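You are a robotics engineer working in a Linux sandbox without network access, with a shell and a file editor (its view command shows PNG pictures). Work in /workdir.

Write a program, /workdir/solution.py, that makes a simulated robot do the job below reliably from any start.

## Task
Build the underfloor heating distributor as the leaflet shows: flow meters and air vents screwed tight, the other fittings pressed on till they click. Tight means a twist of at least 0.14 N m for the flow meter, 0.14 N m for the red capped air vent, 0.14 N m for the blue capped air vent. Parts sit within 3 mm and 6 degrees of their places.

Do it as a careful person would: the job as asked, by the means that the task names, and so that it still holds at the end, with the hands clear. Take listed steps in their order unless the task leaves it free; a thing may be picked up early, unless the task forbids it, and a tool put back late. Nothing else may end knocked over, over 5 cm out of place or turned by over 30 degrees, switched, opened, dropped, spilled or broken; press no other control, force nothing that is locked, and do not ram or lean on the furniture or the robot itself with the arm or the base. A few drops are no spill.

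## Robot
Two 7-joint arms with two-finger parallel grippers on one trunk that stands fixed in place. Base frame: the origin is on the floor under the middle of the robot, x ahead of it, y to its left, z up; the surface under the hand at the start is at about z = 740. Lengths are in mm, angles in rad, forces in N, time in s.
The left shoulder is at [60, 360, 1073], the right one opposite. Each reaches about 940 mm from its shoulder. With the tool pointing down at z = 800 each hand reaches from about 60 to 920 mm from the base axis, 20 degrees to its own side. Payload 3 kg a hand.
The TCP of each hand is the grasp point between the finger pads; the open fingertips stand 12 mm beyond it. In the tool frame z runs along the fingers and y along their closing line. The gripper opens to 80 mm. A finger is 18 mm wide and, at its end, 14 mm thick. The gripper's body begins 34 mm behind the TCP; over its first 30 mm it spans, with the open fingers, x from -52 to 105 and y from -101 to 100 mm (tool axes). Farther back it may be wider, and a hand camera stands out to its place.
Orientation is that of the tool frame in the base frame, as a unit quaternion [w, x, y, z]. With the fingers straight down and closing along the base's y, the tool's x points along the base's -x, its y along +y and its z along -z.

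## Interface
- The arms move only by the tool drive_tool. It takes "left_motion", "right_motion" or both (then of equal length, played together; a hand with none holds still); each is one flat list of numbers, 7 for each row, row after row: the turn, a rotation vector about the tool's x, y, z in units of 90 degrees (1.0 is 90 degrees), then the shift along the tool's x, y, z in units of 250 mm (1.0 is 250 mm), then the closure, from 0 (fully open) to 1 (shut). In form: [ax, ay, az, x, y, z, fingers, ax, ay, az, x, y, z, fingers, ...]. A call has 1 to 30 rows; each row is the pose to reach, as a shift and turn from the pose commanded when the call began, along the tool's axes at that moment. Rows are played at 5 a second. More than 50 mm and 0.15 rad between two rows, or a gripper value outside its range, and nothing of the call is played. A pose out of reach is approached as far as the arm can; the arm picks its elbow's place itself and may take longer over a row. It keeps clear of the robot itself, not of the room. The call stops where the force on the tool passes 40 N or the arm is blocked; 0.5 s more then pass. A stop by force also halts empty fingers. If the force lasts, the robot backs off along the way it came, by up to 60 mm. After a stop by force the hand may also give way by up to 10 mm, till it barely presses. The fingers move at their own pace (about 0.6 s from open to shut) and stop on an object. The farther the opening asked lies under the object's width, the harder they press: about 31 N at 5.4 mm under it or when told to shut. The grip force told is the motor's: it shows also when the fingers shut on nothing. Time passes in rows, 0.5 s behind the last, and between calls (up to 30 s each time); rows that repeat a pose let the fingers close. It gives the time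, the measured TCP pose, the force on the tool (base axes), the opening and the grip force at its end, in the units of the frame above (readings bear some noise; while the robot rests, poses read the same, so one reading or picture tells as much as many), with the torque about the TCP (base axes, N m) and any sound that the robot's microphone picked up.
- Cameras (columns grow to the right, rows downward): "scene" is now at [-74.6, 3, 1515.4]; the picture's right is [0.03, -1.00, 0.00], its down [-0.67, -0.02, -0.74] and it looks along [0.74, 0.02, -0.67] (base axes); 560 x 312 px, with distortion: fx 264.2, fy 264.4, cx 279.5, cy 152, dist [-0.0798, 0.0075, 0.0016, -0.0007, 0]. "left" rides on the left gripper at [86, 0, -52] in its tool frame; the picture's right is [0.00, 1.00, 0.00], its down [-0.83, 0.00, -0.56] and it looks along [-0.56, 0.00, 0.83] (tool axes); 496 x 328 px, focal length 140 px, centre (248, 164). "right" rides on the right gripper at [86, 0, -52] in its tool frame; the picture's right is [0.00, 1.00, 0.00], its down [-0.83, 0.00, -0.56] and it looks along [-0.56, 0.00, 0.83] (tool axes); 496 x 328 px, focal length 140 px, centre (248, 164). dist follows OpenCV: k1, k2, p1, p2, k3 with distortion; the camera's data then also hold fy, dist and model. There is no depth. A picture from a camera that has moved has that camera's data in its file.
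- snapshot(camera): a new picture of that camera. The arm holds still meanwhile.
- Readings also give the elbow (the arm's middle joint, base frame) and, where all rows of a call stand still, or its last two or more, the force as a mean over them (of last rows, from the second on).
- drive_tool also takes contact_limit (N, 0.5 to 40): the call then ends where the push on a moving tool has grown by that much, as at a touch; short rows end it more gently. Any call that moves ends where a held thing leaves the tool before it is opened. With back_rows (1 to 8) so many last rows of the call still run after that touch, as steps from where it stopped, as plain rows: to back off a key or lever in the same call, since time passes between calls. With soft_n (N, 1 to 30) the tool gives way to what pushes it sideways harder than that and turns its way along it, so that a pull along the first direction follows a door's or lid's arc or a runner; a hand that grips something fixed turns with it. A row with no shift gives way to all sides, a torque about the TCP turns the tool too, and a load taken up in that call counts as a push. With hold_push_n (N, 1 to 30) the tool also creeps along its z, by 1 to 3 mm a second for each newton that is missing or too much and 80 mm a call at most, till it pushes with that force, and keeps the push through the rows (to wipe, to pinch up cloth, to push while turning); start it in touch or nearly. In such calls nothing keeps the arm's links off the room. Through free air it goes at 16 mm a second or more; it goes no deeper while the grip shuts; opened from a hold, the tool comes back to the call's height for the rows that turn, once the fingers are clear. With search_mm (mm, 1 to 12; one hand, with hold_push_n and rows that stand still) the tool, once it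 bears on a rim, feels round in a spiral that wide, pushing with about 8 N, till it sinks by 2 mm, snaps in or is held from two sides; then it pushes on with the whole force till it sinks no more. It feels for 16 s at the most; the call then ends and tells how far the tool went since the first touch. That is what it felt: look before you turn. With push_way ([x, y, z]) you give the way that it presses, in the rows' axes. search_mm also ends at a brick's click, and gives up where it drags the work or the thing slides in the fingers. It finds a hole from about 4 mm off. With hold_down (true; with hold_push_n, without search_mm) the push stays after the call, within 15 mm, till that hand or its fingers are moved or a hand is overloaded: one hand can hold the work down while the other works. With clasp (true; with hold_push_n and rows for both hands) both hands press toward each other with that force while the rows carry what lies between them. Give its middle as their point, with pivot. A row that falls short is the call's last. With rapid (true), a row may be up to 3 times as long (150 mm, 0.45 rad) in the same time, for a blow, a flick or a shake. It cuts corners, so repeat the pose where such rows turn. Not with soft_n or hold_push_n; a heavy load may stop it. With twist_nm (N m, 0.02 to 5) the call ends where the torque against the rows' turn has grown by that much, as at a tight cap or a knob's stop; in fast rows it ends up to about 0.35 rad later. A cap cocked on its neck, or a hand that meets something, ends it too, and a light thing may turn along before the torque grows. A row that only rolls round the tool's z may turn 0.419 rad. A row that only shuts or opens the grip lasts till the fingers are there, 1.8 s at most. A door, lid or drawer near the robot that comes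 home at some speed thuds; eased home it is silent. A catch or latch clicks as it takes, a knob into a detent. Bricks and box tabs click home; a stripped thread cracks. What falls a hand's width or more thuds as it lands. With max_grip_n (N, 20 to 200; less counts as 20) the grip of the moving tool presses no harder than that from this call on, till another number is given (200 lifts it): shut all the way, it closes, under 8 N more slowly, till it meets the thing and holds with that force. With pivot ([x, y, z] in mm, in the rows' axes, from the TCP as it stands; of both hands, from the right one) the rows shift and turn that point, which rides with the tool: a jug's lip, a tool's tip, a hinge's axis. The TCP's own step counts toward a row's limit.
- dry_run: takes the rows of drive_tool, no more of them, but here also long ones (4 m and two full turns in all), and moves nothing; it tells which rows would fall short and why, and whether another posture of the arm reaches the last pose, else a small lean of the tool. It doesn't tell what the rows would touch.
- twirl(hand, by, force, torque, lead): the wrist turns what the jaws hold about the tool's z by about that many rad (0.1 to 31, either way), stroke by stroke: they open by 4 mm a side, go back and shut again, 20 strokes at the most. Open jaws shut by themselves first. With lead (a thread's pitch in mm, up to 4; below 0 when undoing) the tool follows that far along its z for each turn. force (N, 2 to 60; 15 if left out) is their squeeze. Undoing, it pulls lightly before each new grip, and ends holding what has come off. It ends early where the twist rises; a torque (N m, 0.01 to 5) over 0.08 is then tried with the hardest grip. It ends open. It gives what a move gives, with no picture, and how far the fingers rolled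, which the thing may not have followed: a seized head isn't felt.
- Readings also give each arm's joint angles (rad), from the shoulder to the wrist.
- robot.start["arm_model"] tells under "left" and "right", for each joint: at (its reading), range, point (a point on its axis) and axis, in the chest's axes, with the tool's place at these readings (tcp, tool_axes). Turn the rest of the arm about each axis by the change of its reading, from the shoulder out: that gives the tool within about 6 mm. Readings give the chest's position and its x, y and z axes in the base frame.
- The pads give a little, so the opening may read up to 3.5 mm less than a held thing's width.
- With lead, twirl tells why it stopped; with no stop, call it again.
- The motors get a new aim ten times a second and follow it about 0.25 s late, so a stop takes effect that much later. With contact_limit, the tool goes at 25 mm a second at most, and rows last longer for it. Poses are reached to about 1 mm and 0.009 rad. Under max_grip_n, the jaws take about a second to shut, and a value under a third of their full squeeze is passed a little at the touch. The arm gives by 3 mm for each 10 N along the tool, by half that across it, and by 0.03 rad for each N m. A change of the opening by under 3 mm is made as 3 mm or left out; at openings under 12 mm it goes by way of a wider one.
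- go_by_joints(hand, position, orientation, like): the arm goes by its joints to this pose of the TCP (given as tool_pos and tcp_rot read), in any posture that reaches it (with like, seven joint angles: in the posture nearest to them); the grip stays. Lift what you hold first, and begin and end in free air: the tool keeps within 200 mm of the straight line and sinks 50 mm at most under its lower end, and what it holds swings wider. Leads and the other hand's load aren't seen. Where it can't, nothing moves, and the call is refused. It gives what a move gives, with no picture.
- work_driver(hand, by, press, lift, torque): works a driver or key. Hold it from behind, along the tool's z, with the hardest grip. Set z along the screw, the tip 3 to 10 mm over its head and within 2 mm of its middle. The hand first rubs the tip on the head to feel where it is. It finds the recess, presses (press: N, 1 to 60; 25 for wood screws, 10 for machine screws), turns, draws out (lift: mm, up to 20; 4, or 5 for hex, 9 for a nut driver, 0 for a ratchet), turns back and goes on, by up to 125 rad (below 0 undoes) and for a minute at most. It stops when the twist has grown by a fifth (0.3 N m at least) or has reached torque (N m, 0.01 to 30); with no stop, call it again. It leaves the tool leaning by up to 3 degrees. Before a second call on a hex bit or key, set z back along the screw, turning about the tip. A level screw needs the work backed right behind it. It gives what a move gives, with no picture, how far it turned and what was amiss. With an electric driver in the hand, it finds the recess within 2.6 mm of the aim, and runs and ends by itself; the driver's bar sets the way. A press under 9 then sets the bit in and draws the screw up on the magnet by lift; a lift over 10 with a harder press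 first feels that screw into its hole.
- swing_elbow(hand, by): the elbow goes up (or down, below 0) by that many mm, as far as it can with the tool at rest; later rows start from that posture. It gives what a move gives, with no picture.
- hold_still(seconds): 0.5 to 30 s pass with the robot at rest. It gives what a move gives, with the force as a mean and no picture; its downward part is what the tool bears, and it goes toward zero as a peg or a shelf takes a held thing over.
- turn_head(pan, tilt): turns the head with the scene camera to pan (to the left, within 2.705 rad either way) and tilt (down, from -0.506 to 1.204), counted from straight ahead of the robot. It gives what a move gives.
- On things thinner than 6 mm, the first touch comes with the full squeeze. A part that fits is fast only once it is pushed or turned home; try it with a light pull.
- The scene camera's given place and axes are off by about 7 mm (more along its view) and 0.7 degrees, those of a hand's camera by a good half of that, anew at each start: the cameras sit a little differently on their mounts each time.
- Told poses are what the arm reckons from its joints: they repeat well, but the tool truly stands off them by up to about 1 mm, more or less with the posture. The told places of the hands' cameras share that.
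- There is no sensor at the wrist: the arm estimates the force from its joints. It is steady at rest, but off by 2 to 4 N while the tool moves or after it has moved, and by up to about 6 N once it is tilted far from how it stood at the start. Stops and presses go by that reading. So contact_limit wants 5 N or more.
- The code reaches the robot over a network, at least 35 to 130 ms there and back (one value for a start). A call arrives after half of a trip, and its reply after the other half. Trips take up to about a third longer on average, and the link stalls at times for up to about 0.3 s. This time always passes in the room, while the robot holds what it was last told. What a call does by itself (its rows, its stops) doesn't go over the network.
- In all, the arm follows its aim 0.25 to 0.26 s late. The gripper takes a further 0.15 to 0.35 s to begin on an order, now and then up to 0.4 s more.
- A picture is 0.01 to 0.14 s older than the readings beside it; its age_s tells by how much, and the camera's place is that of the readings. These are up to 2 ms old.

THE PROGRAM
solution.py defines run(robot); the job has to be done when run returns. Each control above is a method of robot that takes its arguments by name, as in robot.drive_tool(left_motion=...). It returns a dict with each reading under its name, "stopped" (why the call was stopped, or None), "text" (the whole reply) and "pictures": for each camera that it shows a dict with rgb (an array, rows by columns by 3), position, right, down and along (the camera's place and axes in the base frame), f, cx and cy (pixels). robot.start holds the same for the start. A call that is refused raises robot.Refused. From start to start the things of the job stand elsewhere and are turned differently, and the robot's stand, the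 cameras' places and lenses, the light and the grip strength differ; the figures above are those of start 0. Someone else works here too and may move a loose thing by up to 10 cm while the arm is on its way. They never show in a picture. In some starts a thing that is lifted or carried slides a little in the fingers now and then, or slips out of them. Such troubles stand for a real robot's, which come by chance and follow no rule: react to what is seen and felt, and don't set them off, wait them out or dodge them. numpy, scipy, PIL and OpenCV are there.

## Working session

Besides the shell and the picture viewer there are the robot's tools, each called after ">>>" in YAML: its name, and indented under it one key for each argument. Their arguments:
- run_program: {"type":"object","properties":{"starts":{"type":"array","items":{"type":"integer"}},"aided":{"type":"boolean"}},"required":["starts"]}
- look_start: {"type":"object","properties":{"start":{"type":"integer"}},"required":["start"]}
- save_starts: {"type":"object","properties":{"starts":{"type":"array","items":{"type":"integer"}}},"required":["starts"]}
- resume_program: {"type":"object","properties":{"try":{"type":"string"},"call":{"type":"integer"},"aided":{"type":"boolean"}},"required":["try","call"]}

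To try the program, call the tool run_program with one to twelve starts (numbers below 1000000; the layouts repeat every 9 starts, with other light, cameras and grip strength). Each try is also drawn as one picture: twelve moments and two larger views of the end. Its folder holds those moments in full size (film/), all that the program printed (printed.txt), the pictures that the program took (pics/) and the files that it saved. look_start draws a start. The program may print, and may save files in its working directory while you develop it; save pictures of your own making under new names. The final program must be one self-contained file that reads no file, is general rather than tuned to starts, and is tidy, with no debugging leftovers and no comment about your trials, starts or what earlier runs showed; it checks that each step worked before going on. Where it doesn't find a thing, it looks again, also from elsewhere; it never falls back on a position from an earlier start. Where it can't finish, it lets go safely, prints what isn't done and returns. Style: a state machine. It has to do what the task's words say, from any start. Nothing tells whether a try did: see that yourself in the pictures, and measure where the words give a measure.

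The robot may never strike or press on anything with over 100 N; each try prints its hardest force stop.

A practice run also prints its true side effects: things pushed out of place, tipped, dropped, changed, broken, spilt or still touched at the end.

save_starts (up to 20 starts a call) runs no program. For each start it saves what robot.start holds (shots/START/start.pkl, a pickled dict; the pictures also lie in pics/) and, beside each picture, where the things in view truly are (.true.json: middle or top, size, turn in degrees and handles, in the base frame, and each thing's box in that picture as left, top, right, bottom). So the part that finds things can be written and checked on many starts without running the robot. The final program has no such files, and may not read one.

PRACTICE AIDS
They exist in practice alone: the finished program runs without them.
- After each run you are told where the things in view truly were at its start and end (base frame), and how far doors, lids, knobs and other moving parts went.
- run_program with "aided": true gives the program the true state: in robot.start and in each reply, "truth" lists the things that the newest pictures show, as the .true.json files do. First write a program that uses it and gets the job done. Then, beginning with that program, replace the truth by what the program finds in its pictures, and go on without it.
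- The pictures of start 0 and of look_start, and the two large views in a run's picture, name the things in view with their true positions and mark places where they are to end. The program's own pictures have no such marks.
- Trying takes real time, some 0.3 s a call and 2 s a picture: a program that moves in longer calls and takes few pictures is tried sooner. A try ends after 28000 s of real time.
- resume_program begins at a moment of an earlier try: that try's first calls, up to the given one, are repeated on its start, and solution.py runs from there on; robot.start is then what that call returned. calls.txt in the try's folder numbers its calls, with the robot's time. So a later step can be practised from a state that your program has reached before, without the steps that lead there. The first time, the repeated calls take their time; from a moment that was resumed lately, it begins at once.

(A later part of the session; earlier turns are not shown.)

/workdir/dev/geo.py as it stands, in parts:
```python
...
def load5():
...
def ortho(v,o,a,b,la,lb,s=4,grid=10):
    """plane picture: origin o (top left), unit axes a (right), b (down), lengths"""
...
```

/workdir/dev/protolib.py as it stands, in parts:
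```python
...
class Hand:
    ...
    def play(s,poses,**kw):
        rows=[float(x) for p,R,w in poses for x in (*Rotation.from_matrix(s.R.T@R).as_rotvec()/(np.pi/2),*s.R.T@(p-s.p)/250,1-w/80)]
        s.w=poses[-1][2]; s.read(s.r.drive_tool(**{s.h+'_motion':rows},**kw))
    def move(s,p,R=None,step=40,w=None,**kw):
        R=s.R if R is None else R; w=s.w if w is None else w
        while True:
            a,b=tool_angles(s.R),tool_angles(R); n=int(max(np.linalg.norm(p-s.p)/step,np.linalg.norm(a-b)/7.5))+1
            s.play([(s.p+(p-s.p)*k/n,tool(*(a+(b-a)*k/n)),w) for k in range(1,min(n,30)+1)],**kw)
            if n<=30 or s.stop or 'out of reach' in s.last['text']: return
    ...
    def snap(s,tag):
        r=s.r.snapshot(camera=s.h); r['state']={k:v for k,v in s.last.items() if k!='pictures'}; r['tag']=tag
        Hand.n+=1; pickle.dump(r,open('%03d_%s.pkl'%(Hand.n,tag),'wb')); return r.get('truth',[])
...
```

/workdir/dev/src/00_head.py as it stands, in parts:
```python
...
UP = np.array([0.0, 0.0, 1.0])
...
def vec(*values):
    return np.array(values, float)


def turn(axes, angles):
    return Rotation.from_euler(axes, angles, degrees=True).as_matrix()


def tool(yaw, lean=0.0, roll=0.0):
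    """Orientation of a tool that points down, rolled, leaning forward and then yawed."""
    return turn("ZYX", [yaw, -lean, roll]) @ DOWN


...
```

```bash
cd /workdir
cat > dev/e11.py <<'EOF'
def run(robot):
    a=Hand(robot,'left'); a.move(vec(760,270,950),tool(80),w=60)
    def T(tag=''):
        t=[t for t in a.snap('b') if 'red banded' in t['name']][0]
        print('  ',tag,'o',a.o,a.p,t['centre'],t['tilt'],t['yaw'],a.last['left_wrist_force']); return t
    for th,dl in ((30,0),(30,5),(30,9),(36,5),(36,9),(36,12)):
        R=turn('y',-th)@turn('x',-12)@tool(90); a.move(vec(930,267,782)-70*R[:,2],R,w=60); t=T('th %d deep %d'%(th,dl))
        if t['tilt']>5: return
        p=vec(t['centre'][0],t['centre'][1]+9,782)+(dl-3.5)*R[:,2]
        a.move(p-20*R[:,2],R); a.move(p,R,step=8,contact_limit=8); a.play([(a.p,a.R,0)]*4); T('shut')
        for k in range(3):
            if a.o<33: break
            a.play([(a.p,a.R@turn('y',d),0) for d in (6,0,-6,0,6,0,-6,0)]); T('rock')
        a.move(a.p+8*UP,step=3); T('lift'); a.move(a.p-10*UP,step=2,contact_limit=5)
        a.play([(a.p,a.R,w) for w in (34,37,40,43,46,50,60)]); a.move(a.p-70*R[:,2],R)
EOF
cat dev/src/00_head.py dev/protolib.py dev/e11.py > solution.py; cd dev; python3 - <<'EOF'
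from geo import *
V,_=load5()
best=sorted(V.values(),key=lambda v:np.linalg.norm(v.p-np.array([860,123,830])))
print([ (v.name[-7:],v.p.round()) for v in best[:3]])
ims=[ortho(v,(980,400,766),(0,-1,0),(-1,0,0),330,100,4) for v in best[:2]]
cv2.imwrite('../v/a.png',np.vstack(ims))
EOF
```

```text
[('l45.pkl', array([812., 161., 847.])), ('l43.pkl', array([817., 260., 856.])), ('l36.pkl', array([741.,  91., 967.]))]
```

>>> run_program:
  starts: [0]
  aided: true

```text
start 0: the program ran to its end; ended at 119 s after 97 calls; force stops 1, the hardest at 40 N; side effects: none; picture: runs/023_start0/film.png
truly, at the start (base frame, mm): red banded manifold bar middle [930.0, 258.0, 778.0], turned -90.0 degrees; blue banded manifold bar middle [930.0, -267.0, 778.0], turned -90.0 degrees; bar clamp middle [566.0, 288.0, 747.0], turned -123.0 degrees; bar clamp middle [606.0, 342.0, 747.0], turned -94.0 degrees; bar clamp middle [598.0, -376.0, 747.0], turned -52.0 degrees; bar clamp middle [744.0, -388.0, 747.0], turned -95.0 degrees; flow meter middle [729.0, 214.0, 769.0], turned -76.0 degrees; flow meter middle [835.0, 234.0, 769.0], turned -120.0 degrees; flow meter middle [856.0, 337.0, 769.0], turned -126.0 degrees; valve actuator middle [847.0, -238.0, 765.0], turned -81.0 degrees; valve actuator middle [746.0, -205.0, 765.0], turned -112.0 degrees; valve actuator middle [857.0, -348.0, 765.0], turned -60.0 degrees; red capped air vent middle [764.0, 160.0, 764.0], turned -65.0 degrees; blue capped air vent middle [833.0, -167.0, 764.0], turned -117.0 degrees; red dial thermometer middle [730.0, 291.0, 751.0], turned -97.0 degrees; blue dial thermometer middle [734.0, -290.0, 751.0], turned -63.0 degrees
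truly, at the end (base frame, mm): red banded manifold bar middle [946.0, 263.0, 778.0], turned -91.0 degrees; blue banded manifold bar middle [930.0, -267.0, 778.0], turned -90.0 degrees; bar clamp middle [566.0, 288.0, 747.0], turned -123.0 degrees; bar clamp middle [606.0, 342.0, 747.0], turned -94.0 degrees; bar clamp middle [598.0, -376.0, 747.0], turned -52.0 degrees; bar clamp middle [744.0, -388.0, 747.0], turned -95.0 degrees; flow meter middle [729.0, 214.0, 769.0], turned -76.0 degrees; flow meter middle [835.0, 234.0, 769.0], turned -120.0 degrees; flow meter middle [856.0, 337.0, 769.0], turned -126.0 degrees; valve actuator middle [847.0, -238.0, 765.0], turned -81.0 degrees; valve actuator middle [746.0, -205.0, 765.0], turned -112.0 degrees; valve actuator middle [857.0, -348.0, 765.0], turned -60.0 degrees; red capped air vent middle [764.0, 160.0, 764.0], turned -65.0 degrees; blue capped air vent middle [833.0, -167.0, 764.0], turned -117.0 degrees; red dial thermometer middle [730.0, 291.0, 751.0], turned -97.0 degrees; blue dial thermometer middle [734.0, -290.0, 751.0], turned -63.0 degrees
7 841.2] [936.0, 258.0, 778.0] 0 -92.0 [1.2, -0.4, 0.5]
   shut o 38.0 [935.7 267.4 776.7] [934.0, 258.0, 780.0] 7 -92.0 [-0.2, 1.1, 2.3]
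  ! 45.5 [935.7 267.4 776.7] 38.0 ['left hand out of reach, approached as far as the arm can: row 1 (row 1: the arm is stretched; short by 2.0 mm and 0.105 ']
   rock o 38.0 [935.7 267.4 776.7] [934.0, 258.0, 780.0] 7 -92.0 [0.3, 0.7, 1.7]
   rock o 35.9 [937.1 266.8 781.6] [935.0, 257.0, 786.0] 14 -94.0 [-2.8, -3.0, 7.0]
   rock o 35.1 [937.4 266.8 781.8] [936.0, 258.0, 785.0] 18 -94.0 [-2.7, 0.0, 8.0]
   lift o 35.1 [935.8 267.1 783.3] [934.0, 259.0, 787.0] 18 -94.0 [1.5, 0.5, -1.0]
   th 36 deep 5 o 60.1 [889.1 281.7 837. ] [937.0, 258.0, 778.0] 0 -94.0 [1.8, -0.3, 1.4]
   shut o 37.4 [937.8 267.1 780.8] [936.0, 258.0, 784.0] 15 -93.0 [0.7, 0.7, -0.2]
   rock o 35.8 [938.3 267.5 783.4] [936.0, 258.0, 787.0] 21 -94.0 [1.1, 0.0, 0.3]
   rock o 35.1 [938.  268.7 783.8] [936.0, 260.0, 787.0] 24 -95.0 [0.8, 1.9, 1.7]
   rock o 34.8 [938.  267.7 784.3] [936.0, 259.0, 788.0] 25 -94.0 [2.2, 0.4, 3.3]
   lift o 34.8 [937.2 268.  787.1] [935.0, 260.0, 791.0] 25 -94.0 [2.1, -0.2, -5.6]
   th 36 deep 9 o 59.7 [890.2 280.6 839. ] [939.0, 258.0, 778.0] 0 -94.0 [0.9, 0.8, 1.0]
  ! 84.9 [939.7 267.6 778.9] 37.1 ['stopped in row 1 (left hand): the force on the tool passed its limit at 40 N (the readings are from after the stop); the']
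   shut o 37.1 [939.7 267.6 778.9] [938.0, 259.0, 782.0] 16 -93.0 [1.2, -1.2, 1.3]
   rock o 35.0 [940.3 267.7 782.6] [939.0, 260.0, 786.0] 25 -94.0 [-2.6, -0.4, 6.5]
   rock o 34.5 [940.5 268.4 784. ] [939.0, 261.0, 788.0] 26 -94.0 [-1.0, 0.7, 7.1]
   rock o 32.0 [940.9 267.6 783.6] [940.0, 261.0, 785.0] 36 -90.0 [1.9, 0.7, 8.1]
   lift o 32.0 [938.7 267.3 783.4] [938.0, 261.0, 786.0] 36 -90.0 [1.4, 0.5, -5.7]
   th 36 deep 12 o 60.1 [889.8 282.7 837.1] [945.0, 261.0, 778.0] 0 -90.0 [1.9, -0.3, 1.4]
  ! 104.3 [945.4 269.8 781.3] 60.1 ['left hand out of reach, approached as far as the arm can: row 3 (row 3: the arm is stretched; short by 6.0 mm and 0.0 ra', 'stopped in row 3 (left hand): the force on the tool changed by as much as was asked; the commanded pose now lies on the ']
   shut o 44.5 [945.9 269.6 781.3] [946.0, 261.0, 778.0] 0 -90.0 [-0.6, 0.6, 3.8]
   rock o 36.1 [945.4 269.9 780.9] [945.0, 261.0, 783.0] 21 -90.0 [0.8, 0.1, 3.5]
   rock o 32.0 [946.3 269.7 783.8] [946.0, 263.0, 785.0] 36 -90.0 [2.5, -0.3, 5.9]
   lift o 32.0 [945.  269.6 785.4] [944.0, 263.0, 787.0] 36 -90.0 [0.4, -0.5, -4.4]
```

```bash
cd /workdir; cat runs/023_start0/printed.txt | head -22
```

```text
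   th 30 deep 0 o 60.1 [895.4 281.6 840.6] [930.0, 258.0, 778.0] 0 -90.0 [0.4, 0.2, 1.6]
   shut o 43.3 [928.2 268.3 785.1] [930.0, 258.0, 778.0] 0 -90.0 [-1.0, 0.6, 0.9]
   rock o 32.0 [928.9 268.2 789.9] [932.0, 257.0, 784.0] 30 -90.0 [-3.7, -0.4, 8.6]
   lift o 32.0 [928.  268.4 790.2] [932.0, 257.0, 785.0] 30 -90.0 [0.3, 0.3, -4.1]
   th 30 deep 5 o 60.3 [896.5 282.1 840.4] [934.0, 257.0, 778.0] 0 -89.0 [1.2, 0.9, 1.6]
   shut o 37.3 [935.1 265.3 779.9] [934.0, 256.0, 783.0] 10 -91.0 [0.6, -0.2, -5.7]
   rock o 35.1 [935.5 265.1 783.1] [934.0, 256.0, 787.0] 18 -94.0 [0.6, -0.4, 1.4]
   rock o 34.8 [935.8 265.8 783.6] [934.0, 257.0, 787.0] 19 -94.0 [-0.8, -0.1, 2.2]
   rock o 34.1 [935.8 265.6 783.9] [934.0, 258.0, 787.0] 22 -93.0 [-1.0, -0.3, 3.5]
   lift o 34.1 [934.5 265.2 787.2] [933.0, 257.0, 791.0] 23 -93.0 [0.9, 0.6, -5.1]
   th 30 deep 9 o 59.9 [895.7 281.7 841.2] [936.0, 258.0, 778.0] 0 -92.0 [1.2, -0.4, 0.5]
   shut o 38.0 [935.7 267.4 776.7] [934.0, 258.0, 780.0] 7 -92.0 [-0.2, 1.1, 2.3]
  ! 45.5 [935.7 267.4 776.7] 38.0 ['left hand out of reach, approached as far as the arm can: row 1 (row 1: the arm is stretched; short by 2.0 mm and 0.105 ']
   rock o 38.0 [935.7 267.4 776.7] [934.0, 258.0, 780.0] 7 -92.0 [0.3, 0.7, 1.7]
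   rock o 35.9 [937.1 266.8 781.6] [935.0, 257.0, 786.0] 14 -94.0 [-2.8, -3.0, 7.0]
   rock o 35.1 [937.4 266.8 781.8] [936.0, 258.0, 785.0] 18 -94.0 [-2.7, 0.0, 8.0]
   lift o 35.1 [935.8 267.1 783.3] [934.0, 259.0, 787.0] 18 -94.0 [1.5, 0.5, -1.0]
   th 36 deep 5 o 60.1 [889.1 281.7 837. ] [937.0, 258.0, 778.0] 0 -94.0 [1.8, -0.3, 1.4]
   shut o 37.4 [937.8 267.1 780.8] [936.0, 258.0, 784.0] 15 -93.0 [0.7, 0.7, -0.2]
   rock o 35.8 [938.3 267.5 783.4] [936.0, 258.0, 787.0] 21 -94.0 [1.1, 0.0, 0.3]
   rock o 35.1 [938.  268.7 783.8] [936.0, 260.0, 787.0] 24 -95.0 [0.8, 1.9, 1.7]
   rock o 34.8 [938.  267.7 784.3] [936.0, 259.0, 788.0] 25 -94.0 [2.2, 0.4, 3.3]
```

```bash
cd /workdir && ls && ls dev dev/src runs
```

```text
__pycache__
dev
pics
runs
shots
solution.py
start0
v
dev:
cal0.py
cal5.pkl
cal_run5.pkl
e1.py
e10.py
e11.py
e2.py
e3.py
e4.py
e5.py
e6.py
e7.py
e8.py
e9.py
geo.py
lib0.py
lib1.py
lib2.py
proto.py
protolib.py
show.py
src
t1.py
t2.py

dev/src:
00_head.py

runs:
002_start1
003_start0
004_start0
005_start0
006_start0
007_start0
008_start0
009_start0
010_start0
011_start0
012_start0
013_start0
014_start0
015_start0
016_start0
017_start0
018_start0
019_start0
020_start1
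020_start2
021_start1
022_start10
022_start3
022_start4
022_start5
022_start6
022_start7
022_start8
022_start9
023_start0
```

```bash
cd /workdir && cat dev/src/00_head.py && cat dev/protolib.py && cat dev/e11.py
```

```text
"""Builds the underfloor heating distributor in the order of its leaflet.

Lengths are in mm, angles in degrees unless noted, and places are in the robot's base frame.
"""
from dataclasses import dataclass

import cv2
import numpy as np
from scipy.optimize import least_squares
from scipy.spatial.transform import Rotation

# ---------------------------------------------------------------- geometry

UP = np.array([0.0, 0.0, 1.0])
DOWN = np.diag([-1.0, 1.0, -1.0])       # fingers down, closing along the base's y
SIGN = {"left": 1, "right": -1}


def vec(*values):
    return np.array(values, float)


def turn(axes, angles):
    return Rotation.from_euler(axes, angles, degrees=True).as_matrix()


def tool(yaw, lean=0.0, roll=0.0):
    """Orientation of a tool that points down, rolled, leaning forward and then yawed."""
    return turn("ZYX", [yaw, -lean, roll]) @ DOWN


def tool_angles(rot):
    yaw, pitch, roll = Rotation.from_matrix(rot @ DOWN).as_euler("ZYX", degrees=True)
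    return vec(yaw, -pitch, roll)


def wrap(angle, period=360.0):
    return (angle + period / 2) % period - period / 2


def flat(point):
    return vec(point[0], point[1], 0.0)


def apart(a, b):
    return float(np.hypot(a[0] - b[0], a[1] - b[1]))


class Trouble(Exception):
    """A step did not go as planned."""

import pickle
np.set_printoptions(precision=1,suppress=True,linewidth=200)
def box_points(lo,hi,step):
    ax=[np.linspace(a,b,max(2,int(np.ceil((b-a)/step))+1)) for a,b in zip(lo,hi)]
    P=np.stack(np.meshgrid(*ax,indexing='ij'),-1).reshape(-1,3)
    return P[((P==lo)|(P==hi)).any(1)]
BODY=np.vstack([box_points(vec(-20,-102,-50),vec(20,102,-34),8),box_points(vec(-31,-102,-90),vec(31,102,-50),14),box_points(vec(-52,-16,-81),vec(-20,16,-44),8),box_points(vec(20,-13,-70),vec(108,13,-42),9)])
def gripper_points(w):
    F=box_points(vec(-9,0,-34),vec(9,14,12),4.7); F[:,1]+=w/2+np.clip(-F[:,2]/26,0,1)*12*F[:,1]/14
    return np.vstack([F,F*vec(1,-1,1),BODY])
def clearance(P,obs,T=740):
    d=P[:,2].min()-T+8
    for (x,y,yaw,hx,hy,r,top) in obs:
        c,s=np.cos(np.radians(yaw)),np.sin(np.radians(yaw)); u,v=P[:,0]-x,P[:,1]-y
        a,b=abs(c*u+s*v)-hx,abs(c*v-s*u)-hy
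        h=np.hypot(np.maximum(a,0),np.maximum(b,0))+np.minimum(np.maximum(a,b),0)-r; z=P[:,2]-top
        d=min(d,(np.hypot(np.maximum(h,0),np.maximum(z,0))+np.minimum(np.maximum(h,z),0)).min())
    return d
def reachable(h,p,R):
    sh=vec(60,360*SIGN[h],1073); d=p-207*R[:,2]-sh; a=d@R[:,2]
    az=np.degrees(np.arctan2(p[1]-sh[1],p[0]-sh[0]))
    return np.hypot(np.sqrt(d@d-a*a)-88,a)<710 and SIGN[h]*(tool_angles(R)[0]-az)<105
class Hand:
    def __init__(s,robot,h): s.r=robot; s.h=h; s.read(robot.start); s.w=80
    def read(s,r):
        h=s.h; s.last=r; s.p=vec(*r[h+'_tool_pos']); q=r[h+'_tcp_rot']; s.R=Rotation.from_quat([*q[1:],q[0]]).as_matrix(); s.o=r[h+'_opening']; s.stop=r.get('stopped')
        if 'heard' in r['text'] or (s.stop and 'as much as' not in s.stop) or 'out of reach' in r['text']: print('  !',r['time'],s.p,s.o,[l[:120] for l in r['text'].split('\n') if 'heard' in l or 'stopped' in l or 'reach' in l])
    def play(s,poses,**kw):
        rows=[float(x) for p,R,w in poses for x in (*Rotation.from_matrix(s.R.T@R).as_rotvec()/(np.pi/2),*s.R.T@(p-s.p)/250,1-w/80)]
        s.w=poses[-1][2]; s.read(s.r.drive_tool(**{s.h+'_motion':rows},**kw))
    def move(s,p,R=None,step=40,w=None,**kw):
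        R=s.R if R is None else R; w=s.w if w is None else w
        while True:
            a,b=tool_angles(s.R),tool_angles(R); n=int(max(np.linalg.norm(p-s.p)/step,np.linalg.norm(a-b)/7.5))+1
            s.play([(s.p+(p-s.p)*k/n,tool(*(a+(b-a)*k/n)),w) for k in range(1,min(n,30)+1)],**kw)
            if n<=30 or s.stop or 'out of reach' in s.last['text']: return
    def jaws(s,w): s.play([(s.p,s.R,w)]*2)
    def snap(s,tag):
        r=s.r.snapshot(camera=s.h); r['state']={k:v for k,v in s.last.items() if k!='pictures'}; r['tag']=tag
        Hand.n+=1; pickle.dump(r,open('%03d_%s.pkl'%(Hand.n,tag),'wb')); return r.get('truth',[])
Hand.n=0
SURVEY=[(560,260,900,0,0,0),(760,130,930,0,10,0),(760,400,920,0,10,0),(720,330,900,70,0,0),(720,260,900,-80,0,0),(560,200,880,-70,-20,0),(520,180,860,0,-25,0),(520,280,870,0,0,25),(520,160,870,0,0,-25),(560,220,860,60,15,0)]
KIND={'clamp':(13.5,20,14),'flow':(38,14,59),'actuator':(32,39,51),'vent':(25,29,49),'thermo':(15,34,22),'wheel':(15,40,22)}
def kind(t): return next((k for k in KIND if k in t['name']),None)
def obstacle(t):
    x,y,z=t['centre']; k=kind(t)
    if k=='clamp' or 'bar' in t['name']: return (x,y,t['yaw'],t['size'][0]/2,t['size'][1]/2,0,t['foot_top_z'][1])
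    return (x,y,0,0,0,t['size'][0]/2,t['foot_top_z'][1])
def run(robot):
    a=Hand(robot,'left'); a.move(vec(760,270,950),tool(80),w=60)
    def T(tag=''):
        t=[t for t in a.snap('b') if 'red banded' in t['name']][0]
        print('  ',tag,'o',a.o,a.p,t['centre'],t['tilt'],t['yaw'],a.last['left_wrist_force']); return t
    for th,dl in ((30,0),(30,5),(30,9),(36,5),(36,9),(36,12)):
        R=turn('y',-th)@turn('x',-12)@tool(90); a.move(vec(930,267,782)-70*R[:,2],R,w=60); t=T('th %d deep %d'%(th,dl))
        if t['tilt']>5: return
        p=vec(t['centre'][0],t['centre'][1]+9,782)+(dl-3.5)*R[:,2]
        a.move(p-20*R[:,2],R); a.move(p,R,step=8,contact_limit=8); a.play([(a.p,a.R,0)]*4); T('shut')
        for k in range(3):
            if a.o<33: break
            a.play([(a.p,a.R@turn('y',d),0) for d in (6,0,-6,0,6,0,-6,0)]); T('rock')
        a.move(a.p+8*UP,step=3); T('lift'); a.move(a.p-10*UP,step=2,contact_limit=5)
        a.play([(a.p,a.R,w) for w in (34,37,40,43,46,50,60)]); a.move(a.p-70*R[:,2],R)
```

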